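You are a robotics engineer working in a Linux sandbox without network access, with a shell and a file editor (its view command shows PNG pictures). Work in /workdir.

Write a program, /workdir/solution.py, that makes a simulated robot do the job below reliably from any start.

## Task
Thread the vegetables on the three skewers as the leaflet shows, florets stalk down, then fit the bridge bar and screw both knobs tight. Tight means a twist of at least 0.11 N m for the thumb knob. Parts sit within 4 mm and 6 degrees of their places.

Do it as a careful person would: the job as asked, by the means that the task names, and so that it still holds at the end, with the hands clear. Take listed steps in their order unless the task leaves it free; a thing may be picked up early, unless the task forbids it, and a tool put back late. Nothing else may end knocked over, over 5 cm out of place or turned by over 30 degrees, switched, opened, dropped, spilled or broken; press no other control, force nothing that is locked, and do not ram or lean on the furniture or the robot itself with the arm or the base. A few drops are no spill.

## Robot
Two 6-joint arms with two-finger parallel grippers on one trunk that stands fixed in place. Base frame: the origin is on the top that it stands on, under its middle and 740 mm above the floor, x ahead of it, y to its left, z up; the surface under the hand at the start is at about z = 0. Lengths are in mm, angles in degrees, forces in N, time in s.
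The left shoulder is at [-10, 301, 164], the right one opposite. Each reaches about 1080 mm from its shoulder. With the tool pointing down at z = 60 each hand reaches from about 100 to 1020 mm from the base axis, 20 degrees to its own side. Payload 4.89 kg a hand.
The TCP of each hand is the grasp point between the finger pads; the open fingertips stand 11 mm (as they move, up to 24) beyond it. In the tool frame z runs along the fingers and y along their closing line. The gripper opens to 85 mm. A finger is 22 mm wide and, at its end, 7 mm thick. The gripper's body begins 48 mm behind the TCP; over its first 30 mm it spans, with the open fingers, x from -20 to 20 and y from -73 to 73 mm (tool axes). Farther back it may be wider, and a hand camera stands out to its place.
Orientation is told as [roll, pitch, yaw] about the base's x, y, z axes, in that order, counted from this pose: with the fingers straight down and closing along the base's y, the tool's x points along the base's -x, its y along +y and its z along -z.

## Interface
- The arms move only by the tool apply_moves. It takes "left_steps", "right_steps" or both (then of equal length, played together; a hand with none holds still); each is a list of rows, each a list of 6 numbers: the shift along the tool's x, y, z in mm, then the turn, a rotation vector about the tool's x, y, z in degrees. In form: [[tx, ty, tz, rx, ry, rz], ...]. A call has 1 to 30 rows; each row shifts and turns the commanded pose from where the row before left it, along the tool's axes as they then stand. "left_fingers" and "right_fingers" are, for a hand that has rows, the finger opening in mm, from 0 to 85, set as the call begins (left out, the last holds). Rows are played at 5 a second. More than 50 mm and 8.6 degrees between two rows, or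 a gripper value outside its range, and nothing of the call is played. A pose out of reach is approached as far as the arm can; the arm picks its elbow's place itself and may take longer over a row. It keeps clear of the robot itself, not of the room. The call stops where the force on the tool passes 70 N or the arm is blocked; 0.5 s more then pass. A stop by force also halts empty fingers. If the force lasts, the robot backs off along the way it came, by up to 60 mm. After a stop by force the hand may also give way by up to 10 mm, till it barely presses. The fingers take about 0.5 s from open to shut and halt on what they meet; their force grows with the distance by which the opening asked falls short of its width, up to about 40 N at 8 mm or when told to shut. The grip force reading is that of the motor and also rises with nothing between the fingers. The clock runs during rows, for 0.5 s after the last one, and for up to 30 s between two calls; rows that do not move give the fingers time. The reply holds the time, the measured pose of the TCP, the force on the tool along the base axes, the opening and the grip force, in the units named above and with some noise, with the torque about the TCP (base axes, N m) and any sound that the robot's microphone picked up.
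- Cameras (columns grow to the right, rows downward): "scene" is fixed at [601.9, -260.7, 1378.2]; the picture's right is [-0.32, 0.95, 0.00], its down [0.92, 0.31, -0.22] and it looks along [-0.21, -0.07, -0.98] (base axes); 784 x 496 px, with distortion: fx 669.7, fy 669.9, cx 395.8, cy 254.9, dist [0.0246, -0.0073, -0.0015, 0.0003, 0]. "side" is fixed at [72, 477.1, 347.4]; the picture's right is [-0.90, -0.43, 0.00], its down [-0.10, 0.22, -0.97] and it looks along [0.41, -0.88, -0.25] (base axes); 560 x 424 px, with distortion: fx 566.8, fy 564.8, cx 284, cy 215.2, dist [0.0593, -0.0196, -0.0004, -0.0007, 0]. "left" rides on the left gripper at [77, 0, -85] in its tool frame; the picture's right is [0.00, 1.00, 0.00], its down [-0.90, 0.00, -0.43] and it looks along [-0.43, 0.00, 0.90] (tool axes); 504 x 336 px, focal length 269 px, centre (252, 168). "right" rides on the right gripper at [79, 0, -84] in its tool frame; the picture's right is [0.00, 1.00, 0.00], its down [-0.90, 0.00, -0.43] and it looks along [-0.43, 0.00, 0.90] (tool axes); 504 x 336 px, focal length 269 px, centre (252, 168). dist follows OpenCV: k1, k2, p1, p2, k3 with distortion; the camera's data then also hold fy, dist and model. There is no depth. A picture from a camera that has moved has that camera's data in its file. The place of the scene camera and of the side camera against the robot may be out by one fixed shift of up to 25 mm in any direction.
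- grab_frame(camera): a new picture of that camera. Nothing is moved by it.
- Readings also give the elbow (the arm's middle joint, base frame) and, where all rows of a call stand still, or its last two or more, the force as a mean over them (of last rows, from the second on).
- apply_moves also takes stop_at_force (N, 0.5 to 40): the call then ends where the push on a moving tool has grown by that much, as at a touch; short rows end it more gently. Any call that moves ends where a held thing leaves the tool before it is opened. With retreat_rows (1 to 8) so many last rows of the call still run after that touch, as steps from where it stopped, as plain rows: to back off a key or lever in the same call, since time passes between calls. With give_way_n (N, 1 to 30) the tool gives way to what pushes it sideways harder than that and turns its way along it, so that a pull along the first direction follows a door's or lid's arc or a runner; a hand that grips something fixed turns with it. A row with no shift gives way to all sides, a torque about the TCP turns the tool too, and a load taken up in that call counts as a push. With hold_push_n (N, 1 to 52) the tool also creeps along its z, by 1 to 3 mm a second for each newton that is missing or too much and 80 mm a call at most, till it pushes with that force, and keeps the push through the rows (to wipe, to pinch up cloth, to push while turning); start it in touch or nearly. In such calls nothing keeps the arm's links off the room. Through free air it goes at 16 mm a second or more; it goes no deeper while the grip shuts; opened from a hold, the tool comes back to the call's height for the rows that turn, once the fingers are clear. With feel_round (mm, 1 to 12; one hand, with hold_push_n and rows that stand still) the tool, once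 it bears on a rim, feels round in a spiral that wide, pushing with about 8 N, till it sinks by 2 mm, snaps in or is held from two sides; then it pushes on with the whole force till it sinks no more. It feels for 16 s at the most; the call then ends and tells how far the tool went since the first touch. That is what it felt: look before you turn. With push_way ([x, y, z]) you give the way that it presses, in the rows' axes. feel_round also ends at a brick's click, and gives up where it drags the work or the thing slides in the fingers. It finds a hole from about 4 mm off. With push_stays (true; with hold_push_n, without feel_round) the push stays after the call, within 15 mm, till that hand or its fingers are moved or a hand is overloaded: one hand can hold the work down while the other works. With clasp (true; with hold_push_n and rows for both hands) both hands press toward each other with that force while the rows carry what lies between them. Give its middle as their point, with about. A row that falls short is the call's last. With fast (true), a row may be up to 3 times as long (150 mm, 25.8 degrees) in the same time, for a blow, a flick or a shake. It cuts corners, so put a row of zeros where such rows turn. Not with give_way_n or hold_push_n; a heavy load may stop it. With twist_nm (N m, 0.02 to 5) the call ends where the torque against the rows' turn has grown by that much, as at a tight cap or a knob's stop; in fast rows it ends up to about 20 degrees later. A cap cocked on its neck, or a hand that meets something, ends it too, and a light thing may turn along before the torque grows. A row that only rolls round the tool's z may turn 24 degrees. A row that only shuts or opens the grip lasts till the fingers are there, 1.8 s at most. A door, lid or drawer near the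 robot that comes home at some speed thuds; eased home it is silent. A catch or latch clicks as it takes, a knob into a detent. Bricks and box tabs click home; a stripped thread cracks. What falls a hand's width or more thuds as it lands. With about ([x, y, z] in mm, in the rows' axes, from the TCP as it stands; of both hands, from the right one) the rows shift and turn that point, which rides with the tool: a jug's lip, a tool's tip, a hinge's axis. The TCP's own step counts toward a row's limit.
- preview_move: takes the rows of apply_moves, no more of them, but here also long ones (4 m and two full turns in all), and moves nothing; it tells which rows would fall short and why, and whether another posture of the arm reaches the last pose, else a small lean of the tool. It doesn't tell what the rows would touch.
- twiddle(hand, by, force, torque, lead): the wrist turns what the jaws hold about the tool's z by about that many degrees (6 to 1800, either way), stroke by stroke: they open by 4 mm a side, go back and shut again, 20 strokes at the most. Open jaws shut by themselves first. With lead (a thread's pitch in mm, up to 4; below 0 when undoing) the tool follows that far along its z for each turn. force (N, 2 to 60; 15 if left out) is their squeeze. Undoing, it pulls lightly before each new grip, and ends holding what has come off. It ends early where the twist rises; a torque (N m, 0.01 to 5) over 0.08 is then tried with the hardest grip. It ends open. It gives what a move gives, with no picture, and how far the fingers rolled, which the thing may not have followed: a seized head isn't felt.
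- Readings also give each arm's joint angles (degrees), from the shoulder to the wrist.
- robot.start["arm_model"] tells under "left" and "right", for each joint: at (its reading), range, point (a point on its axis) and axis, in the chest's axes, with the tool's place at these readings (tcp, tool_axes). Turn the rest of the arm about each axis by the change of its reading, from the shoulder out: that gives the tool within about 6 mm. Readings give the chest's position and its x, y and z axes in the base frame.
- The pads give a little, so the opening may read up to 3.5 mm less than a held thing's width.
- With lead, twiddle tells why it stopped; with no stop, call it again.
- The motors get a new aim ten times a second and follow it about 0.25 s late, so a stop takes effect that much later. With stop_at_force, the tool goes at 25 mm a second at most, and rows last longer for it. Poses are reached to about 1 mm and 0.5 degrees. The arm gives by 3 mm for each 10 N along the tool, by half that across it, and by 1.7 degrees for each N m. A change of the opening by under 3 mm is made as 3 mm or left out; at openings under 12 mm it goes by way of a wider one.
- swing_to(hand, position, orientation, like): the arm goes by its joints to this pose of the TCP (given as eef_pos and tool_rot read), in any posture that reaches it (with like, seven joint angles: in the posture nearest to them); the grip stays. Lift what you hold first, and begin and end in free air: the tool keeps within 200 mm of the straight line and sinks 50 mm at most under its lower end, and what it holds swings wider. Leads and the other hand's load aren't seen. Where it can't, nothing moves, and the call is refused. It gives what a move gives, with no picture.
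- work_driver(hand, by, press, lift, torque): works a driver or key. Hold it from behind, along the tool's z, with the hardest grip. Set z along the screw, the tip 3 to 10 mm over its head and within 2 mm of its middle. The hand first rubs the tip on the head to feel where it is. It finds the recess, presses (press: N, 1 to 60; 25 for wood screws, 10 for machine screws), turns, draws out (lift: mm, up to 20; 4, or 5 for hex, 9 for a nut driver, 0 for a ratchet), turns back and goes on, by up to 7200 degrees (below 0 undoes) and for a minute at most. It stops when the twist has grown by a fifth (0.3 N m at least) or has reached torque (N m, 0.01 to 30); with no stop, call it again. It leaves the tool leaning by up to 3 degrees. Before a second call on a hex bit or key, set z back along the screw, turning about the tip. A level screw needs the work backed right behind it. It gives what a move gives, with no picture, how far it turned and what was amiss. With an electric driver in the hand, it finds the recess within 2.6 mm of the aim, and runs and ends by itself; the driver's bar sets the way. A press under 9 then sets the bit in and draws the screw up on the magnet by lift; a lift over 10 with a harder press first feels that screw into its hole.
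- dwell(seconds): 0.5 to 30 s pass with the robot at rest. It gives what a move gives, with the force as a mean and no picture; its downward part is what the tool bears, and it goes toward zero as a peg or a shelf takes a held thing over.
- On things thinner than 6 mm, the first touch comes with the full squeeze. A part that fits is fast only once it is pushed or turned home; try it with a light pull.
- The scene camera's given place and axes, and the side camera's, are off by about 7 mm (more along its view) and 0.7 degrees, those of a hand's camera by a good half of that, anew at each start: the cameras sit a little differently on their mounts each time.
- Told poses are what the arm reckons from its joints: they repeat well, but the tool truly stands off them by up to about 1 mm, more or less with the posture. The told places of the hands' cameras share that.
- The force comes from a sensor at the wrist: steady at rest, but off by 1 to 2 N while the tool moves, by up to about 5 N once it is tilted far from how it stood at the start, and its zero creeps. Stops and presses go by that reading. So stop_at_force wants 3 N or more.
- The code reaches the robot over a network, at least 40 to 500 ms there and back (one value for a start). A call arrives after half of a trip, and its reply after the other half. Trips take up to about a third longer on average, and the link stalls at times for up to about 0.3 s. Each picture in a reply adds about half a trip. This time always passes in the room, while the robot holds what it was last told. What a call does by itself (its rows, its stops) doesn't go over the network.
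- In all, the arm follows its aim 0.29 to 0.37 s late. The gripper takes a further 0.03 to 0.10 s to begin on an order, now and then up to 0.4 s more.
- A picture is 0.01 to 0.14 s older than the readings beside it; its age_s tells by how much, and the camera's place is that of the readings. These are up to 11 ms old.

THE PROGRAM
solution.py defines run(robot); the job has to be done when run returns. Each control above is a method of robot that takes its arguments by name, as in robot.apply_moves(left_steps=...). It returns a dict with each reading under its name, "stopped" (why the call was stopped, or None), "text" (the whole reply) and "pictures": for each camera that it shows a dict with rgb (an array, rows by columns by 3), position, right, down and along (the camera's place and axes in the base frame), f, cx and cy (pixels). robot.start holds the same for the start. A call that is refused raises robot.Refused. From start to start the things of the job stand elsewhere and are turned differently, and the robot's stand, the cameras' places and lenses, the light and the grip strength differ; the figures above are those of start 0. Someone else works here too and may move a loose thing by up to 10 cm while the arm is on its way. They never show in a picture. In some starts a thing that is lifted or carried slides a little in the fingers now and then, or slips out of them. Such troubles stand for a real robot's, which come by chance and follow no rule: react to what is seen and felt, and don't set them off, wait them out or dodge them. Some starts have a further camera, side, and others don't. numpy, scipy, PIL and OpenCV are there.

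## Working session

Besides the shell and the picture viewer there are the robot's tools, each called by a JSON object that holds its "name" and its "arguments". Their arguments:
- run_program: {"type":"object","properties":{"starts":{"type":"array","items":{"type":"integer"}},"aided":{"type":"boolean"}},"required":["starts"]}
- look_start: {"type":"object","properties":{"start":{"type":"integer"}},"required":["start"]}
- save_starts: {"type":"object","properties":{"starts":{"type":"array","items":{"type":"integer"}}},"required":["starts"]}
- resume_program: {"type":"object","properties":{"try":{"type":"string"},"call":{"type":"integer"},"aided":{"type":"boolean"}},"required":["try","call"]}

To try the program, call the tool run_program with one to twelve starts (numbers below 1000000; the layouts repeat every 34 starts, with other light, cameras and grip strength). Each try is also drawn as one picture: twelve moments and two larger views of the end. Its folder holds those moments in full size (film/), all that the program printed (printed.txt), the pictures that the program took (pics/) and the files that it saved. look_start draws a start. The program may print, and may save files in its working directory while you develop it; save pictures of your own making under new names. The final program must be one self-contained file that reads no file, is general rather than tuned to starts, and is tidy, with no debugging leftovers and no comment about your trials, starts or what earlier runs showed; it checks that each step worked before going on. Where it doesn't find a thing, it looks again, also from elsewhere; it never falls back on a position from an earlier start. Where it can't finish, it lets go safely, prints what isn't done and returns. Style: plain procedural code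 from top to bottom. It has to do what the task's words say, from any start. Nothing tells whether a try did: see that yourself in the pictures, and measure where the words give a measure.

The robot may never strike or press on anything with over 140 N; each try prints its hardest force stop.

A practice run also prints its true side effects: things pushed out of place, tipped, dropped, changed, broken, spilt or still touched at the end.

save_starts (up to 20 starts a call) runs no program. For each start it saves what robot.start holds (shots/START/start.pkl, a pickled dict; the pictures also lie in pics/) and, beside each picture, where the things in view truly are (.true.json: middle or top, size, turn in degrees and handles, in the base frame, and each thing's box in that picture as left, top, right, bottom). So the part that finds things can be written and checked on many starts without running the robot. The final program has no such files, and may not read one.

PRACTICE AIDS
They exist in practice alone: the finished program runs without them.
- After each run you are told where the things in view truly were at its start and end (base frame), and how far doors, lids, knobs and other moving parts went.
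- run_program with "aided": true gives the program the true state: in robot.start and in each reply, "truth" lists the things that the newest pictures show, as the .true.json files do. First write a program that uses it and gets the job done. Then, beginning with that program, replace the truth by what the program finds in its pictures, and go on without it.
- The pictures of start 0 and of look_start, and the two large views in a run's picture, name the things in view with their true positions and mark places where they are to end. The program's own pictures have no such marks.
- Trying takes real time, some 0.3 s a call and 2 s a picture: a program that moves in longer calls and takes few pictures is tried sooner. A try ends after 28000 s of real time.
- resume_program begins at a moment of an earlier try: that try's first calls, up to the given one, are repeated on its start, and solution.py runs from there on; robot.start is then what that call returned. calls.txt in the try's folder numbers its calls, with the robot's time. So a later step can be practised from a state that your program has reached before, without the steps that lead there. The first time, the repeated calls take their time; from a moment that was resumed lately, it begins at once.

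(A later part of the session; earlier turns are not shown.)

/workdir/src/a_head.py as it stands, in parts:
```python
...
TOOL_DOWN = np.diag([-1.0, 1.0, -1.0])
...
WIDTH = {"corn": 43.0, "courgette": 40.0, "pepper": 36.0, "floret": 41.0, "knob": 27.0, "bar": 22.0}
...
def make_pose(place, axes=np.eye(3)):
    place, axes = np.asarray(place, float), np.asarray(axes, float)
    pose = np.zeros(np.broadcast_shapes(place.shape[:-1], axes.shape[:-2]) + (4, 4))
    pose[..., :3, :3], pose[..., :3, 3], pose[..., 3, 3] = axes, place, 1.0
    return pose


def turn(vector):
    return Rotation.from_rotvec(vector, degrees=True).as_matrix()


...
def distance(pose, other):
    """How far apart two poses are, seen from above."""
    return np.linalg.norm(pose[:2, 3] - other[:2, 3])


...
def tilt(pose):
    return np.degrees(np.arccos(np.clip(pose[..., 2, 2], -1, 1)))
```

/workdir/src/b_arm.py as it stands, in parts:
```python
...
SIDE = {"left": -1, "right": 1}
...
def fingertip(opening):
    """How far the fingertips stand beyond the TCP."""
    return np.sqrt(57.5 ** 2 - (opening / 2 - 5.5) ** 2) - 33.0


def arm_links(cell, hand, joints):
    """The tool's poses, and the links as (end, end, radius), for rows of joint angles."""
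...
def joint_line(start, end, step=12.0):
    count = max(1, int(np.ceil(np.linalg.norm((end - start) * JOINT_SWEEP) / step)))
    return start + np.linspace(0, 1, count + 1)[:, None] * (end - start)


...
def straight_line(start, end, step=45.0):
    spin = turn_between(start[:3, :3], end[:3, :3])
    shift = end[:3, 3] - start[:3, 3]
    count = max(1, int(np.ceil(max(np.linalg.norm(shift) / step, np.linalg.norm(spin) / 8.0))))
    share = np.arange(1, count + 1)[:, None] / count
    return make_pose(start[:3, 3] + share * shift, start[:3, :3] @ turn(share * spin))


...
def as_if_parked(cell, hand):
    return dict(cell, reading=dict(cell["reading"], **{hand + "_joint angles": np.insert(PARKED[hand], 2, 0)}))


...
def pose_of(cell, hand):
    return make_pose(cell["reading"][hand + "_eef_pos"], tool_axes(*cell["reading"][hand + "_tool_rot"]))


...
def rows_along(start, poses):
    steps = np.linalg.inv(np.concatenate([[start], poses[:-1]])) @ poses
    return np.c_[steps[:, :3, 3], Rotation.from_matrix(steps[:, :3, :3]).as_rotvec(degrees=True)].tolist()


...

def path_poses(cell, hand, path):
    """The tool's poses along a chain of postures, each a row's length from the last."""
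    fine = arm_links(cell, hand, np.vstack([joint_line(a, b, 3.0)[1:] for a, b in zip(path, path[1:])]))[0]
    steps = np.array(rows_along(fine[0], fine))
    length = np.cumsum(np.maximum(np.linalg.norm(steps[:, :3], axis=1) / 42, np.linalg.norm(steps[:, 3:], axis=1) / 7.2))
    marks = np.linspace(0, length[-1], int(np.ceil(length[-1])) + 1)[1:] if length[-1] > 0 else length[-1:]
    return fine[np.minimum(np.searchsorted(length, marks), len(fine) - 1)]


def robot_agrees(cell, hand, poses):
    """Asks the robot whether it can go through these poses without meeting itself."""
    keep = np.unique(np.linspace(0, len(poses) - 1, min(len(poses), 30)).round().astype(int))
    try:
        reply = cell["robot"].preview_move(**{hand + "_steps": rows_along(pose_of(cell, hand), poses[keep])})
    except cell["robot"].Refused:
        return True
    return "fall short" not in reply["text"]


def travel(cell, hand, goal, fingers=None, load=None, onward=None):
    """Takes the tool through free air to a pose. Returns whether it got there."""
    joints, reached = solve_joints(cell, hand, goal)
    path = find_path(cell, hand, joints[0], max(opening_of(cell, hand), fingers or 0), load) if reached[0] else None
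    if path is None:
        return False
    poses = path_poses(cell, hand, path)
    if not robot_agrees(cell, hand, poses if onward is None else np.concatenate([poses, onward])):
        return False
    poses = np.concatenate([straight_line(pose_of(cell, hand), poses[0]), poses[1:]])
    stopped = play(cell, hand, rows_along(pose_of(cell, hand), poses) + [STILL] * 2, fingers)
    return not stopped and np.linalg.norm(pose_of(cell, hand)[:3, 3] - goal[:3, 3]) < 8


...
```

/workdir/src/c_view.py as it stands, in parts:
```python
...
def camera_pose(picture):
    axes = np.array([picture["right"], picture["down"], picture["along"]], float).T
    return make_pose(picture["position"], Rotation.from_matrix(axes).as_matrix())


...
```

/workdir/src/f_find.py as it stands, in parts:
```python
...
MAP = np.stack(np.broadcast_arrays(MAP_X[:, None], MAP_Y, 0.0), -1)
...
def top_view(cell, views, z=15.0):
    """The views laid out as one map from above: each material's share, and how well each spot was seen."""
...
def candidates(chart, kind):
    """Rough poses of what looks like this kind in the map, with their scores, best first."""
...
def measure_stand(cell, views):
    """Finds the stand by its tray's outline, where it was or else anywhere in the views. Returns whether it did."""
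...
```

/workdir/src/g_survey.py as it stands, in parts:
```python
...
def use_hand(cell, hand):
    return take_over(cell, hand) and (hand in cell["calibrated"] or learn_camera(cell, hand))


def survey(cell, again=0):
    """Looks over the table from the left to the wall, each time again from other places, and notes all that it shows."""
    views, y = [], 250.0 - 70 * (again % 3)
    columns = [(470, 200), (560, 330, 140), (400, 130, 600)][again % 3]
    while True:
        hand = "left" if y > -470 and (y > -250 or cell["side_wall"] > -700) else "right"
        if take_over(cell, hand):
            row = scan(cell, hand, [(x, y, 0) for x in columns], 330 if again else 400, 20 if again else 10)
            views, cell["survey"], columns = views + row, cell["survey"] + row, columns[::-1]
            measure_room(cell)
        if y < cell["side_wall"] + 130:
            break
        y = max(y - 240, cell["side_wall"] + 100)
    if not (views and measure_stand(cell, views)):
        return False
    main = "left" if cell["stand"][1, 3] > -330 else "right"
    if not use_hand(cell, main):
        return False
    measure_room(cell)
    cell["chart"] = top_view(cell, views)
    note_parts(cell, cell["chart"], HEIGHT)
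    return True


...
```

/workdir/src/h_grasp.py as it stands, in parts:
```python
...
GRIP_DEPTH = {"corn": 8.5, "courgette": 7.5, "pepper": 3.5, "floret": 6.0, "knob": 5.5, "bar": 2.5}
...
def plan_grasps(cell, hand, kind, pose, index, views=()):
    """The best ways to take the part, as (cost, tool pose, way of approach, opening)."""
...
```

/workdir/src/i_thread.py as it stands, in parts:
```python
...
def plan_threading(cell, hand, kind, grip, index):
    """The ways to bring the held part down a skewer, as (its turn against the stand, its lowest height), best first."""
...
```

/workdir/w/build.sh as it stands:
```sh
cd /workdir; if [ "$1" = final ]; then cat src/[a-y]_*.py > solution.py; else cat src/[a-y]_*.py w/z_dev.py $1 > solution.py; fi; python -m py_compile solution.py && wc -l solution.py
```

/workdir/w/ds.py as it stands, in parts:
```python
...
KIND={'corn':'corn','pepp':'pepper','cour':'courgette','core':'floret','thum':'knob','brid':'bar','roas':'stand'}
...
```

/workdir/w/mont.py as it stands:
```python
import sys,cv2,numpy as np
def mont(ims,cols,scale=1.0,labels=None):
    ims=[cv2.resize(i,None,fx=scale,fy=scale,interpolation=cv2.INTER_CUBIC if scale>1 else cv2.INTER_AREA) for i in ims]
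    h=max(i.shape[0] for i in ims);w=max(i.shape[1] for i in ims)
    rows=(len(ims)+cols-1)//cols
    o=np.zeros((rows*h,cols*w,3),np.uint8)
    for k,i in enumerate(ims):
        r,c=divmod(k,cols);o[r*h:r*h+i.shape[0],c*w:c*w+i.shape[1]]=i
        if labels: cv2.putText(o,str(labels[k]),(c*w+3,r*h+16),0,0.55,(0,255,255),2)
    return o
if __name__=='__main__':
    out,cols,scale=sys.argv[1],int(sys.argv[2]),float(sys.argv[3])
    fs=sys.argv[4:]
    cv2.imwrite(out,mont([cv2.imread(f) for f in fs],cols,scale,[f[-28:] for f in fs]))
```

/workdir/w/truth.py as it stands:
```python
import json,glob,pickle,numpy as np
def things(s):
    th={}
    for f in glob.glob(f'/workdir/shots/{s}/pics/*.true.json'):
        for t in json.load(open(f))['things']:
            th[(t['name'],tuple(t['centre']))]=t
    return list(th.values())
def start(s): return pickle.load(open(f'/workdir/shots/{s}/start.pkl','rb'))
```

```bash
cd /workdir && python - <<'EOF'
import re
p='src/g_survey.py';s=open(p).read()
s=s.replace('''    if not (views and measure_stand(cell, views)):
        return False
    main = "left" if cell["stand"][1, 3] > -330 else "right"
    if not use_hand(cell, main):
        return False
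''','''    stands = [pose for pose, score in candidates(top_view(cell, views), "stand")[:1] if score > 0.45] if views else []
    if not stands:
        return False
    if cell["stand"] is None or distance(cell["stand"], stands[0]) > 20:
        cell["stand"] = stands[0]
    if not use_hand(cell, "left" if cell["stand"][1, 3] > -330 else "right"):
        return False
''')
open(p,'w').write(s)
EOF
sh w/build.sh
```

```text
1477 solution.py
```

{"name": "run_program", "arguments": {"starts": [12], "aided": true}}

```text
start 12: the program crashed; ended at 57 s after 44 calls; force stops 0; side effects: none; picture: runs/012_start12/film.png
truly, at the start (base frame, mm): roasting stand middle [368.0, -140.0, 62.0], turned -90.0 degrees; corn cob round middle [124.0, -23.0, 11.0], turned -92.0 degrees; pepper square middle [233.0, -132.0, 6.0], turned 102.0 degrees; courgette round middle [164.0, 122.0, 10.0], turned -33.0 degrees; cored floret middle [547.0, -452.0, 16.0], turned 52.0 degrees; courgette round middle [262.0, 50.0, 18.0], turned 11.0 degrees; cored floret middle [283.0, -357.0, 24.0], turned -57.0 degrees; corn cob round middle [203.0, -56.0, 11.0], turned -121.0 degrees; pepper square middle [284.0, -465.0, 6.0], turned -81.0 degrees; pepper square middle [372.0, -328.0, 14.0], turned 157.0 degrees; courgette round middle [382.0, 228.0, 10.0], turned -124.0 degrees; cored floret middle [83.0, -260.0, 16.0], turned -124.0 degrees; corn cob round middle [400.0, 48.0, 19.0], turned -64.0 degrees; bridge bar middle [468.0, -171.0, 5.0], turned 79.0 degrees; thumb knob middle [265.0, -71.0, 9.0], turned 96.0 degrees; thumb knob middle [207.0, -275.0, 9.0], turned 180.0 degrees
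truly, at the end (base frame, mm): roasting stand middle [368.0, -140.0, 62.0], turned -90.0 degrees; corn cob round middle [124.0, -23.0, 11.0], turned -92.0 degrees; pepper square middle [233.0, -132.0, 6.0], turned 102.0 degrees; courgette round middle [164.0, 122.0, 10.0], turned -33.0 degrees; cored floret middle [547.0, -452.0, 16.0], turned 52.0 degrees; courgette round middle [262.0, 50.0, 18.0], turned 11.0 degrees; cored floret middle [283.0, -357.0, 24.0], turned -57.0 degrees; corn cob round middle [203.0, -56.0, 11.0], turned -121.0 degrees; pepper square middle [284.0, -465.0, 6.0], turned -81.0 degrees; pepper square middle [372.0, -328.0, 14.0], turned 157.0 degrees; courgette round middle [382.0, 228.0, 10.0], turned -124.0 degrees; cored floret middle [83.0, -260.0, 16.0], turned -124.0 degrees; corn cob round middle [400.0, 48.0, 19.0], turned -64.0 degrees; bridge bar middle [468.0, -171.0, 5.0], turned 79.0 degrees; thumb knob middle [265.0, -71.0, 9.0], turned 96.0 degrees; thumb knob middle [207.0, -275.0, 9.0], turned 180.0 degrees
  56    measure_stand [ 367.8 -139.1   -0. ] tilt 0.0 yaw -90.4 err [-0.2  0.9  0. ] true tilt 0 yaw -90.0 v15
  56   learn_camera left True [ 3.  -6.2  7.2] [-0.06, -0.8, 0.37]
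  56  survey True wall -537.0 leaflets [[528.0, -351.0, 72.0], [575.0, 366.0, 522.0]] parts {'corn': 3, 'courgette': 4, 'pepper': 4, 'floret': 3, 'knob': 8, 'bar': 8}
  56  === corn on 0
real 48 s cpu 5 s









































Traceback (most recent call last):
  File "solution.py", line 1473, in run
    try: _run(robot)
         ~~~~^^^^^^^
  File "solution.py", line 1399, in run
    left_undone = do_job(cell)
  File "solution.py", line 1385, in do_job
    if not fit_part(cell, kind, index):
           ~~~~~~~~^^^^^^^^^^^^^^^^^^^
  File "solution.py", line 1426, in g
    try: r=f(*a,**k)
           ~^^^^^^^^
  File "solution.py", line 1360, in fit_part
    hand = choose_hand(cell, part, index)
  File "solution.py", line 1072, in choose_hand
    plans = plan_grasps(as_if_parked(cell, OTHER[hand]), hand, part["kind"], part["pose"], index)
  File "solution.py", line 1043, in plan_grasps
    choices = grasp_choices(kind, pose)
  File "solution.py", line 1015, in grasp_choices
    leans = [0, 10, -10, 20, -20, 30, -30, 42, -42, MOST_LEAN, -MOST_LEAN] + [along_hole] * (2 < abs(along_hole) < 60)
                                                                             ~~~~~~~~~~~~~^~~~~~~~~~~~~~~~~~~~~~~~~~~~
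TypeError: can't multiply sequence by non-int of type 'numpy.bool'
```

```bash
cd /workdir && sed -i 's/\[along_hole\] \* (2 < abs(along_hole) < 60)/[along_hole] * int(2 < abs(along_hole) < 60)/' src/h_grasp.py && cat w/t_plan.py | head -50; python - <<'EOF'
import sys;sys.path.insert(0,'/workdir/w')
from truth import *
for t in things(0): print(t)
EOF
```

```text
import sys,time
sys.path.insert(0,'/workdir/w')
from truth import *
exec(open('/workdir/src/a_head.py').read()+open('/workdir/src/b_arm.py').read())
def mkcell(s):
    st=start(s);T=things(s)
    S=[t for t in T if t['name']=='roasting stand'][0]
    nom=min((-140,-240,-440,-540),key=lambda n:abs(n-S['centre'][1]))
    cell=dict(reading=st,shoulder={'left':np.array([60.,420,164]),'right':np.array([60.,-420,164])},far_wall=740,side_wall=nom-400,leaflets=[(520,nom-215,nom+215),(570,nom+530,nom+960)],stacks=[[],[],[]],bar_on=False,
      stand=make_pose(S['centre'][:2]+[0],turn([0,0,S['yaw']%180-180])))
    return cell,T
def setq(cell,h,q):
    cell['reading']=dict(cell['reading']);cell['reading'][h+'_joint angles']=list(np.insert(q,2,0))
KIND={'corn':'corn','pepp':'pepper','cour':'courgette','core':'floret','thum':'knob','brid':'bar'}
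if __name__=='__main__':
  for s in range(34):
    cell,T=mkcell(s)
    t0=time.time()
    c0=[clearance(cell,h,joints_of(cell,h),85).round() for h in SIDE]
    n=[]
    for h in ('left','right'):
        p=find_path(cell,h,PARKED[h],85);n.append(p and len(p));setq(cell,h,PARKED[h])
    out=[]
    for t in T:
        k=KIND.get(t['name'][:4])
        if not k: continue
        best={}
        for h in SIDE:
            for th in range(0,61,10):
                ph=np.arange(0,360,15) if k not in('pepper','bar') else t['yaw']+np.arange(0,360,90 if k=='pepper' else 180)
                R=np.array([tool_axes(0,a,y) for y in ph for a in {th,-th}])
                c=np.array(t['centre'],float)
                tipz=c[2]-min(c[2]-t['foot_top_z'][0]-2,9)+11*np.sin(np.radians(th))*0.9
                d=22-(c[2]-tipz)/np.cos(np.radians(th))
                P=make_pose(c-R[:,:,2]*d,R)
                ok=np.ones(len(P),bool)
                for up in (0,30,70):
                    q,r=solve_joints(cell,h,shifted(P,[0,0,up]));ok&=r&(clearance(cell,h,q,WIDTH[k]+16,floor=-20)>0)
                if ok.any(): best[h]=(th,int(ok.sum()));break
        if min([v[0] for v in best.values()]+[99])>0 or ('left' not in best and cell['side_wall']>-700): out.append((k,t['centre'][:2],best))
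    print(s,c0,n,'%.1f'%(time.time()-t0),out)
{'name': 'roasting stand', 'centre': [353.0, -418.0, 62.0], 'size': [210.0, 100.0, 124.0], 'yaw': -101.0, 'tilt': 0, 'foot_top_z': [0.0, 124.0]}
{'name': 'corn cob round', 'centre': [191.0, -154.0, 11.0], 'size': [43.0, 41.0, 22.0], 'yaw': -45.0, 'tilt': 0, 'foot_top_z': [0.0, 22.0]}
{'name': 'pepper square', 'centre': [163.0, -565.0, 6.0], 'size': [36.0, 36.0, 12.0], 'yaw': -178.0, 'tilt': 0, 'foot_top_z': [0.0, 12.0]}
{'name': 'courgette round', 'centre': [185.0, -373.0, 10.0], 'size': [40.0, 38.0, 20.0], 'yaw': 91.0, 'tilt': 0, 'foot_top_z': [0.0, 20.0]}
{'name': 'cored floret', 'centre': [197.0, -740.0, 16.0], 'size': [41.0, 39.0, 32.0], 'yaw': -20.0, 'tilt': 0, 'foot_top_z': [0.0, 32.0]}
{'name': 'courgette round', 'centre': [186.0, -502.0, 10.0], 'size': [40.0, 38.0, 20.0], 'yaw': 117.0, 'tilt': 0, 'foot_top_z': [0.0, 20.0]}
{'name': 'cored floret', 'centre': [423.0, -723.0, 24.0], 'size': [41.0, 39.0, 32.0], 'yaw': -89.0, 'tilt': 0, 'foot_top_z': [8.0, 40.0]}
{'name': 'corn cob round', 'centre': [559.0, -155.0, 11.0], 'size': [43.0, 41.0, 22.0], 'yaw': 48.0, 'tilt': 0, 'foot_top_z': [0.0, 22.0], 'box': [142, 84, 177, 117]}
{'name': 'pepper square', 'centre': [154.0, -639.0, 6.0], 'size': [36.0, 36.0, 12.0], 'yaw': -85.0, 'tilt': 0, 'foot_top_z': [0.0, 12.0]}
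{'name': 'pepper square', 'centre': [331.0, -638.0, 14.0], 'size': [36.0, 36.0, 12.0], 'yaw': 167.0, 'tilt': 0, 'foot_top_z': [8.0, 20.0]}
{'name': 'courgette round', 'centre': [424.0, -185.0, 18.0], 'size': [40.0, 38.0, 20.0], 'yaw': 10.0, 'tilt': 0, 'foot_top_z': [8.0, 28.0], 'box': [104, 0, 132, 5]}
{'name': 'cored floret', 'centre': [487.0, -698.0, 24.0], 'size': [41.0, 39.0, 32.0], 'yaw': 1.0, 'tilt': 0, 'foot_top_z': [8.0, 40.0]}
{'name': 'corn cob round', 'centre': [423.0, -38.0, 11.0], 'size': [43.0, 41.0, 22.0], 'yaw': 71.0, 'tilt': 0, 'foot_top_z': [0.0, 22.0], 'box': [230, 0, 254, 6]}
{'name': 'bridge bar', 'centre': [480.0, -443.0, 5.0], 'size': [164.0, 22.0, 10.0], 'yaw': -94.0, 'tilt': 0, 'foot_top_z': [0.0, 10.0]}
{'name': 'thumb knob', 'centre': [160.0, -322.0, 9.0], 'size': [27.0, 27.0, 17.0], 'yaw': 91.0, 'tilt': 0, 'foot_top_z': [0.0, 17.0]}
{'name': 'thumb knob', 'centre': [248.0, -325.0, 9.0], 'size': [27.0, 27.0, 17.0], 'yaw': -152.0, 'tilt': 0, 'foot_top_z': [0.0, 17.0]}
```

```bash
cd /workdir && cat > w/t_plan2.py <<'EOF'
from ds import *
import time
from truth import things,start
def mkcell(s):
    st=start(s);T=things(s)
    S=[t for t in T if t['name']=='roasting stand'][0]
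    nom=min((-140,-240,-440,-540),key=lambda n:abs(n-S['centre'][1]))
    cell=dict(reading=st,shoulder={'left':np.array([60.,420,164]),'right':np.array([60.,-420,164])},far_wall=740,side_wall=nom-400,leaflets=[(528,nom-215,nom+215),(570,nom+510,nom+960)],stacks=[[],[],[]],bar_on=False,
      stand=make_pose(S['centre'][:2]+[0],turn([0,0,S['yaw']%180-180])),parts=[],hand=None,hold=None,chart=dict(wood=np.ones(MAP.shape[:2]),white=np.zeros(MAP.shape[:2])))
    cell['shoulder']={h:np.add(st["arm_model"][h]["point"][0], st["chest position"]) for h in SIDE}
    cell["mount"] = {hand: np.linalg.inv(pose_of(cell, hand)) @ camera_pose(st["pictures"][hand]) for hand in SIDE}
    for t in T:
        k=KIND.get(t['name'][:4])
        if k and k!='stand': cell['parts'].append(dict(kind=k,pose=make_pose(t['centre'],turn([0,0,t['yaw']])@turn([t['tilt'],0,0])),score=1,failures=0))
    return as_if_parked(as_if_parked(cell,'left'),'right'),T
if __name__=='__main__':
  for s in map(int,sys.argv[1:]):
    cell,T=mkcell(s);t0=time.process_time();out=[]
    for p in cell['parts']:
        k=p['kind'];idx=1 if k=='bar' else 0
        c={}
        for h in SIDE:
            pl=plan_grasps(cell,h,k,p['pose'],idx);c[h]=round(float(pl[0][0]),1) if pl else None
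        if min(v if v is not None else 99 for v in c.values())>2: out.append((k,p['pose'][:2,3].astype(int).tolist(),int(round(tilt(p['pose']))),c['left'],c['right']))
    th={h:[len(plan_threading(cell,h,k,make_pose([0,0,fingertip(WIDTH[k])-GRIP_DEPTH[k]],TOOL_DOWN),i)) for k,i in(('pepper',0),('pepper',2),('bar',1),('knob',0),('knob',2))] for h in SIDE}
    print(s,cell['stand'][:2,3].astype(int),'%.1fs'%(time.process_time()-t0),th['left'],th['right'],out,flush=True)
EOF
cd w && time python t_plan2.py 12 0
```

```text
12 [ 368 -140] 19.7s [12, 12, 6, 69, 66] [12, 12, 6, 69, 69] [('corn', [124, -23], 0, 5.1, 5.1), ('floret', [547, -452], 0, 3.6, 4.1)]
0 [ 353 -418] 17.2s [12, 0, 0, 69, 0] [9, 12, 6, 69, 69] [('pepper', [163, -565], 0, None, 3.5), ('courgette', [186, -502], 0, 5.3, 3.2)]
real	0m37.837s
user	0m32.614s
sys	0m5.100s
```

```bash
cd /workdir && sh w/build.sh && (cd w; nohup python t_plan2.py $(seq 1 33) > plan2.txt 2>&1 &)
```

```text
1477 solution.py
```

{"name": "run_program", "arguments": {"starts": [12], "aided": true}}

```text
start 12: the program crashed; ended at 84 s after 60 calls; force stops 0; side effects: sk corn is still touched; picture: runs/013_start12/film.png
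truly, at the start (base frame, mm): roasting stand middle [368.0, -140.0, 62.0], turned -90.0 degrees; corn cob round middle [124.0, -23.0, 11.0], turned -92.0 degrees; pepper square middle [233.0, -132.0, 6.0], turned 102.0 degrees; courgette round middle [164.0, 122.0, 10.0], turned -33.0 degrees; cored floret middle [547.0, -452.0, 16.0], turned 52.0 degrees; courgette round middle [262.0, 50.0, 18.0], turned 11.0 degrees; cored floret middle [283.0, -357.0, 24.0], turned -57.0 degrees; corn cob round middle [203.0, -56.0, 11.0], turned -121.0 degrees; pepper square middle [284.0, -465.0, 6.0], turned -81.0 degrees; pepper square middle [372.0, -328.0, 14.0], turned 157.0 degrees; courgette round middle [382.0, 228.0, 10.0], turned -124.0 degrees; cored floret middle [83.0, -260.0, 16.0], turned -124.0 degrees; corn cob round middle [400.0, 48.0, 19.0], turned -64.0 degrees; bridge bar middle [468.0, -171.0, 5.0], turned 79.0 degrees; thumb knob middle [265.0, -71.0, 9.0], turned 96.0 degrees; thumb knob middle [207.0, -275.0, 9.0], turned 180.0 degrees
truly, at the end (base frame, mm): roasting stand middle [368.0, -140.0, 62.0], turned -90.0 degrees; corn cob round middle [124.0, -23.0, 11.0], turned -92.0 degrees; pepper square middle [233.0, -132.0, 6.0], turned 102.0 degrees; courgette round middle [164.0, 122.0, 10.0], turned -33.0 degrees; cored floret middle [547.0, -452.0, 16.0], turned 52.0 degrees; courgette round middle [262.0, 50.0, 18.0], turned 11.0 degrees; cored floret middle [283.0, -357.0, 24.0], turned -57.0 degrees; corn cob round middle [203.0, -56.0, 11.0], turned -121.0 degrees; pepper square middle [284.0, -465.0, 6.0], turned -81.0 degrees; pepper square middle [372.0, -328.0, 14.0], turned 157.0 degrees; courgette round middle [382.0, 228.0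, 10.0], turned -124.0 degrees; cored floret middle [83.0, -260.0, 16.0], turned -124.0 degrees; corn cob round middle [400.0, 48.0, 89.0], turned -64.0 degrees; bridge bar middle [468.0, -171.0, 5.0], turned 79.0 degrees; thumb knob middle [265.0, -71.0, 9.0], turned 96.0 degrees; thumb knob middle [207.0, -275.0, 9.0], turned 180.0 degrees
2  1.3  0. ] true tilt 0 yaw -90.0 v15
  56   learn_camera left True [ 3.3 -6.4  6.9] [-0.12, -0.8, 0.4]
  56  survey True wall -537.0 leaflets [[528.0, -351.0, 72.0], [575.0, 366.0, 522.0]] parts {'corn': 3, 'courgette': 4, 'pepper': 4, 'floret': 3, 'knob': 8, 'bar': 8}
  56  === corn on 0
  69     measure_part corn [399.4  48.6  19. ] tilt 0.0 yaw 26.6 score 0.85 v[16, 17] err [-0.6  0.6 -0. ] true tilt 0 yaw -64.0
  80    note_hold [ 0.8  0.3 14.3] askew -0.1 score 0.72 seen [ 1.1  0.3 13.9] askew -0.6 v19
  83   take left ok w 42.8 22.0N F [0.0, 0.1, -0.4]
real 67 s cpu 8 s









































Traceback (most recent call last):
  File "solution.py", line 1473, in run
    try: _run(robot)
         ~~~~^^^^^^^
  File "solution.py", line 1399, in run
    left_undone = do_job(cell)
  File "solution.py", line 1385, in do_job
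    if not fit_part(cell, kind, index):
           ~~~~~~~~^^^^^^^^^^^^^^^^^^^
  File "solution.py", line 1426, in g
    try: r=f(*a,**k)
           ~^^^^^^^^
  File "solution.py", line 1366, in fit_part
    if thread(cell, index):
       ~~~~~~^^^^^^^^^^^^^
  File "solution.py", line 1326, in thread
    if sight_skewer(cell, index, spin) or not holds(cell, hand, kind):
       ~~~~~~~~~~~~^^^^^^^^^^^^^^^^^^^
  File "solution.py", line 1426, in g
    try: r=f(*a,**k)
           ~^^^^^^^^
  File "solution.py", line 1245, in sight_skewer
    if not travel(cell, hand, shifted(tool, tool[:3, 0] * [20, 20, 0]), load=load):
           ~~~~~~^^^^^^^^^^^^^^^^^^^^^^^^^^^^^^^^^^^^^^^^^^^^^^^^^^^^^^^^^^^^^^^^^
  File "solution.py", line 377, in travel
    stopped = play(cell, hand, rows_along(pose_of(cell, hand), poses) + [STILL] * 2, fingers)
  File "solution.py", line 1452, in play
    r=_play(cell,hand,rows,fingers,**o)
  File "solution.py", line 333, in play
    cell["reading"] = cell["robot"].apply_moves(**{hand + "_steps": rows[first:first + 30]}, **options)
                      ~~~~~~~~~~~~~~~~~~~~~~~~~^^^^^^^^^^^^^^^^^^^^^^^^^^^^^^^^^^^^^^^^^^^^^^^^^^^^^^^^
Refused: row 10 steps farther than a row can; nothing moved
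```

```bash
cd /workdir && python - <<'EOF'
p='src/b_arm.py';s=open(p).read()
old=s[s.index('def path_poses'):s.index('def robot_agrees')]
new='''def path_poses(cell, hand, path):
    """The tool's poses along a chain of postures, each at most a row's length from the last."""
    fine = arm_links(cell, hand, np.vstack([joint_line(a, b, 1.5) for a, b in zip(path, path[1:])]))[0]
    steps = np.array(rows_along(fine[0], fine))
    length = np.cumsum(np.maximum(np.linalg.norm(steps[:, :3], axis=1) / 44, np.linalg.norm(steps[:, 3:], axis=1) / 7.4))
    marks = np.linspace(0, length[-1], max(1, int(np.ceil(length[-1]))) + 1)[1:]
    poses = [pose_of(cell, hand)]
    for pose in fine[np.minimum(np.searchsorted(length, marks), len(fine) - 1)]:
        poses += list(straight_line(poses[-1], pose, 49.0))
    return np.array(poses[1:])


'''
s=s.replace(old,new)
s=s.replace("np.linalg.norm(spin) / 8.0))))","np.linalg.norm(spin) / 8.5))))")
s=s.replace("    poses = np.concatenate([straight_line(pose_of(cell, hand), poses[0]), poses[1:]])\n","")
open(p,'w').write(s)
EOF
sh w/build.sh; cat w/plan2.txt
```

```text
1479 solution.py
1 [ 361 -169] 19.6s [12, 12, 6, 69, 69] [12, 9, 6, 69, 66] [('floret', [566, -439], 0, 3.9, 4.7), ('knob', [205, -415], 0, 9.9, 12.3)]
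2 [ 359 -118] 19.2s [12, 12, 6, 69, 66] [12, 12, 6, 69, 69] [('floret', [532, -428], 0, 2.6, 4.4), ('pepper', [464, -480], 0, 5.1, 7.6)]
3 [ 345 -155] 18.4s [12, 12, 6, 66, 69] [12, 12, 6, 66, 69] [('courgette', [103, 1], 0, 6.8, 6.8), ('floret', [249, -436], 56, 6.3, 21.9), ('floret', [400, -482], 0, 2.4, None)]
4 [ 368 -140] 20.1s [12, 12, 6, 69, 66] [12, 12, 6, 69, 69] [('pepper', [549, -393], 0, 8.7, None), ('courgette', [109, 62], 0, 3.2, 3.2), ('pepper', [191, -436], 0, 3.6, None), ('knob', [146, -32], 0, 9.4, 9.4)]
5 [ 296 -193] 19.0s [12, 12, 6, 69, 69] [12, 9, 6, 69, 69] [('courgette', [132, 10], 0, 3.9, 3.9), ('knob', [120, -53], 0, 11.2, 11.2)]
6 [ 382 -125] 21.4s [12, 12, 6, 69, 69] [12, 12, 6, 69, 69] [('pepper', [462, -491], 0, 5.1, 7.4), ('courgette', [623, 116], 0, 3.2, 5.5), ('floret', [466, -279], 56, 3.3, 3.0), ('floret', [261, -470], 56, 3.3, 2.9), ('knob', [360, -481], 0, 11.2, 15.3)]
7 [ 350 -244] 16.5s [12, 12, 6, 69, 66] [12, 9, 6, 66, 69] [('pepper', [148, -545], 0, None, 5.1), ('floret', [401, -582], 0, None, 2.4)]
8 [ 368 -140] 20.3s [12, 12, 6, 69, 66] [12, 12, 6, 69, 69] [('floret', [537, -461], 0, 3.6, 5.4)]
9 [ 390 -155] 18.4s [12, 12, 6, 69, 66] [12, 12, 6, 69, 69] [('floret', [529, -475], 0, 3.6, None), ('pepper', [339, -482], 0, 3.2, 6.5)]
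10 [ 385 -553] 14.1s [0, 0, 0, 0, 0] [12, 12, 6, 69, 66] [('courgette', [124, -262], 0, 3.2, 3.2), ('floret', [186, -495], 0, 3.7, 2.4), ('pepper', [655, -773], 0, None, None), ('knob', [202, -608], 0, None, 9.2)]
11 [ 339 -130] 15.3s [12, 12, 6, 69, 69] [12, 12, 6, 66, 66] [('corn', [103, -53], 0, 4.9, 6.0), ('floret', [565, -441], 0, 4.3, 4.5)]
12 [ 368 -140] 16.0s [12, 12, 6, 69, 66] [12, 12, 6, 69, 69] [('corn', [124, -23], 0, 5.1, 5.1), ('floret', [547, -452], 0, 3.6, 4.1)]
13 [ 368 -540] 12.3s [0, 0, 0, 0, 0] [12, 12, 6, 69, 66] [('courgette', [223, -358], 0, 2.4, 2.4), ('knob', [231, -488], 0, 11.2, 10.1)]
14 [ 361 -255] 16.7s [12, 12, 6, 69, 69] [12, 12, 6, 69, 69] [('pepper', [151, -506], 0, 6.5, 7.5), ('courgette', [135, 40], 0, 2.8, 2.8), ('pepper', [365, -599], 0, None, 3.3), ('floret', [547, -531], 0, None, 2.6)]
15 [ 331 -119] 16.1s [12, 12, 6, 69, 69] [12, 12, 6, 66, 69] [('floret', [605, -474], 0, None, None)]
16 [ 343 -160] 14.8s [12, 12, 6, 69, 69] [12, 9, 6, 66, 69] [('floret', [561, -493], 0, None, None), ('corn', [629, 103], 0, 4.8, None), ('knob', [215, -439], 0, 11.2, 13.3)]
17 [ 361 -141] 16.1s [12, 12, 6, 69, 69] [12, 12, 6, 69, 69] [('floret', [596, -373], 0, None, None), ('floret', [406, -492], 0, 2.4, None)]
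18 [ 368 -240] 15.4s [12, 12, 6, 66, 69] [12, 9, 6, 69, 69] [('pepper', [177, -521], 0, None, 3.2), ('floret', [502, -553], 0, None, 2.4), ('pepper', [194, -418], 0, 3.2, 5.1)]
19 [ 326 -118] 15.4s [12, 12, 6, 69, 69] [12, 12, 6, 69, 69] [('floret', [309, -459], 56, 5.7, 10.7), ('floret', [403, -492], 0, 2.4, None)]
20 [ 368 -540] 12.5s [0, 0, 0, 0, 0] [12, 12, 6, 69, 66] [('pepper', [189, -557], 0, None, 3.2), ('knob', [210, -493], 0, 12.0, 11.2)]
21 [ 376 -139] 15.4s [12, 12, 6, 66, 69] [12, 12, 6, 66, 66] [('courgette', [598, 111], 0, 3.0, 3.8), ('pepper', [560, -491], 0, None, 6.9), ('pepper', [468, -485], 0, 5.1, None), ('floret', [200, -440], 0, 2.4, 4.4)]
22 [ 374 -152] 15.3s [12, 12, 6, 69, 66] [12, 12, 6, 69, 69] [('pepper', [373, -478], 0, 3.2, 6.5), ('floret', [546, -387], 0, None, None), ('bar', [452, -110], 0, 2.5, 2.5)]
23 [ 360 -144] 17.0s [12, 12, 6, 69, 66] [12, 12, 6, 69, 69] []
24 [ 368 -140] 16.0s [12, 12, 6, 69, 66] [12, 12, 6, 69, 69] [('pepper', [408, -473], 0, 3.2, 6.5), ('floret', [508, -411], 0, 2.4, 2.7), ('knob', [100, -54], 0, 12.1, 13.2)]
25 [ 331 -138] 15.6s [12, 12, 6, 69, 69] [12, 9, 6, 69, 66] [('corn', [144, 25], 0, 2.6, 2.6), ('pepper', [290, -488], 0, 6.7, None), ('pepper', [557, -432], 0, None, None), ('knob', [555, -487], 0, None, 15.3)]
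26 [ 351 -143] 15.5s [12, 12, 6, 66, 69] [12, 12, 6, 66, 66] []
27 [ 373 -154] 17.0s [12, 12, 6, 69, 66] [12, 12, 6, 69, 69] [('pepper', [535, -411], 0, 6.1, 7.2), ('floret', [278, -497], 0, 2.4, None)]
28 [ 368 -140] 16.0s [12, 12, 6, 69, 66] [12, 12, 6, 69, 69] [('pepper', [420, -487], 0, 5.1, 7.6), ('floret', [581, -443], 0, None, None)]
29 [ 379 -115] 16.4s [12, 12, 6, 69, 66] [12, 12, 6, 69, 69] [('courgette', [100, -75], 0, 2.9, 5.5), ('floret', [209, -462], 0, 2.4, None), ('floret', [423, -469], 0, 2.4, None)]
30 [ 372 -226] 14.9s [12, 12, 6, 66, 69] [12, 9, 6, 69, 69] [('pepper', [550, -582], 0, None, 5.9), ('floret', [371, -365], 56, 4.4, 4.8), ('pepper', [603, -509], 0, None, None), ('floret', [142, -500], 0, None, 3.6)]
31 [ 332 -164] 16.4s [12, 12, 6, 69, 66] [12, 12, 6, 69, 69] [('floret', [567, -420], 0, None, None), ('floret', [428, -486], 0, 2.4, None)]
32 [ 353 -146] 19.3s [12, 12, 6, 69, 69] [12, 12, 6, 69, 69] [('pepper', [246, -475], 0, 3.3, None), ('knob', [142, -22], 0, 10.2, 10.2)]
33 [ 338 -163] 21.4s [12, 12, 6, 69, 69] [12, 12, 6, 69, 69] [('pepper', [261, -470], 0, 3.5, None), ('floret', [562, -407], 0, None, None), ('knob', [361, -498], 0, 11.2, 15.3)]
```

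{"name": "run_program", "arguments": {"starts": [12], "aided": true}}

```text
start 12: the program ran to its end; ended at 1270 s after 562 calls; force stops 0; side effects: none; picture: runs/014_start12/film.png
truly, at the start (base frame, mm): roasting stand middle [368.0, -140.0, 62.0], turned -90.0 degrees; corn cob round middle [124.0, -23.0, 11.0], turned -92.0 degrees; pepper square middle [233.0, -132.0, 6.0], turned 102.0 degrees; courgette round middle [164.0, 122.0, 10.0], turned -33.0 degrees; cored floret middle [547.0, -452.0, 16.0], turned 52.0 degrees; courgette round middle [262.0, 50.0, 18.0], turned 11.0 degrees; cored floret middle [283.0, -357.0, 24.0], turned -57.0 degrees; corn cob round middle [203.0, -56.0, 11.0], turned -121.0 degrees; pepper square middle [284.0, -465.0, 6.0], turned -81.0 degrees; pepper square middle [372.0, -328.0, 14.0], turned 157.0 degrees; courgette round middle [382.0, 228.0, 10.0], turned -124.0 degrees; cored floret middle [83.0, -260.0, 16.0], turned -124.0 degrees; corn cob round middle [400.0, 48.0, 19.0], turned -64.0 degrees; bridge bar middle [468.0, -171.0, 5.0], turned 79.0 degrees; thumb knob middle [265.0, -71.0, 9.0], turned 96.0 degrees; thumb knob middle [207.0, -275.0, 9.0], turned 180.0 degrees
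truly, at the end (base frame, mm): roasting stand middle [366.0, -139.0, 62.0], turned -90.0 degrees; corn cob round middle [365.0, -204.0, 91.0], turned 9.0 degrees; pepper square middle [365.0, -205.0, 22.0], turned 178.0 degrees; courgette round middle [366.0, -205.0, 38.0], turned -60.0 degrees; cored floret middle [366.0, -74.0, 86.0], turned 174.0 degrees; courgette round middle [365.0, -139.0, 26.0], turned -91.0 degrees; cored floret middle [365.0, -139.0, 52.0], turned -160.0 degrees; corn cob round middle [365.0, -73.0, 27.0], turned 19.0 degrees; pepper square middle [365.0, -138.0, 96.0], turned 173.0 degrees; pepper square middle [366.0, -72.0, 44.0], turned -89.0 degrees; courgette round middle [365.0, -72.0, 60.0], turned -155.0 degrees; cored floret middle [366.0, -204.0, 64.0], turned 18.0 degrees; corn cob round middle [365.0, -139.0, 79.0], turned 18.0 degrees; bridge bar middle [366.0, -140.0, 107.0], turned 90.0 degrees; thumb knob middle [366.0, -73.0, 120.0], turned -139.0 degrees; thumb knob middle [365.0, -205.0, 120.0], turned 72.0 degrees
w 0.6 score 0.94 v[100, 101] err [-1.   1.5 -0.5] true tilt 0 yaw 96.0
 803    note_hold [ 1.   0.2 18.1] askew 0.1 score 0.71 seen [ 1.6  0.2 17.5] askew 0.7 v103
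 805   take left ok w 26.8 33.4N F [-0.5, -0.1, -0.8]
 810    check_hold same err [-0.6  1.2  0.1] true tilt 1 yaw -133.0
 810    measure_stand [ 367.  -139.9    0. ] tilt 0.0 yaw -89.7 err [-1.   0.1  0. ] true tilt 0 yaw -90.0 v104
 830   enter True spin 0 (-0.2,0.4)2.2 (-1.1,-0.1)2.6 (-1.1,1.0)6.2
 830    twiddle 720 [367.0, -73.0, 142.3] [-0.3, -0.5, -90.0] 40.8 [0.04, -0.02, 0.0] None [('fingers rolled', 720.0), ('strokes', 6)]
 881    twiddle 720 [367.3, -73.4, 141.4] [-1.3, -0.6, -90.2] 40.8 [0.03, -0.1, -0.01] None [('fingers rolled', 720.0), ('strokes', 6)]
 931    twiddle 720 [366.6, -72.6, 139.2] [-1.2, -0.8, -90.3] 40.4 [0.06, 0.01, 0.0] None [('fingers rolled', 720.0), ('strokes', 6)]
 982    twiddle 720 [366.3, -72.5, 139.3] [-0.9, -0.6, -106.3] 40.4 [0.05, -0.04, 0.01] the twist at the wrist rose to the torque asked for [('fingers rolled', 15.0), ('strokes', 2)]
 998   screw_knob True
 998  === knob on 2
1007     measure_part knob [ 206.3 -274.     8.5] tilt 0.0 yaw -11.6 score 0.86 v[105, 106] err [-0.7  1.  -0.5] true tilt 0 yaw 180.0
1018    note_hold [-0.4  0.2 18.6] askew 0.1 score 0.90 seen [-0.6  0.2 18.9] askew 0.0 v108
1020   take left ok w 26.4 33.4N F [-0.8, -0.4, -1.1]
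1025    check_hold same err [-0.4  0.9 -0.3] true tilt 0 yaw 82.0
1025    measure_stand [ 366.  -136.9    0. ] tilt 0.0 yaw -89.4 err [-1.   2.1  0. ] true tilt 0 yaw -90.0 v109
1070   enter False spin 0 (0.3,0.3)2.5 (-1.1,0.6)1.6 (-0.1,1.0)2.0 (0.8,1.2)2.4 (1.4,0.1)2.3 (0.8,-0.8)1.9 (-1.0,-1.3)0.5
1073    check_hold same err [-0.7  1.1 -0.5] true tilt 1 yaw 82.0
1073    measure_stand [ 366.2 -136.     0. ] tilt 0.0 yaw -89.6 err [-0.8  3.   0. ] true tilt 0 yaw -90.0 v110
1104   enter True spin 0 (1.2,0.1)2.4 (-1.7,0.4)0.7 (-0.0,1.2)1.4 (1.1,1.4)2.0 (1.7,-0.0)6.1
1104    twiddle 720 [366.1, -204.0, 143.4] [-1.2, -0.2, -89.2] 40.4 [-0.06, -0.12, -0.01] None [('fingers rolled', 720.0), ('strokes', 6)]
1155    twiddle 720 [365.9, -204.5, 141.1] [-1.5, -0.5, -89.7] 40.0 [0.01, 0.0, 0.01] None [('fingers rolled', 720.0), ('strokes', 6)]
1207    twiddle 720 [365.6, -204.1, 139.3] [-1.7, -0.2, -89.7] 39.3 [0.04, -0.09, -0.02] the twist at the wrist rose to the torque asked for [('fingers rolled', 670.0), ('strokes', 7)]
1269   screw_knob True
Done.
real 2171 s cpu 41 s
```

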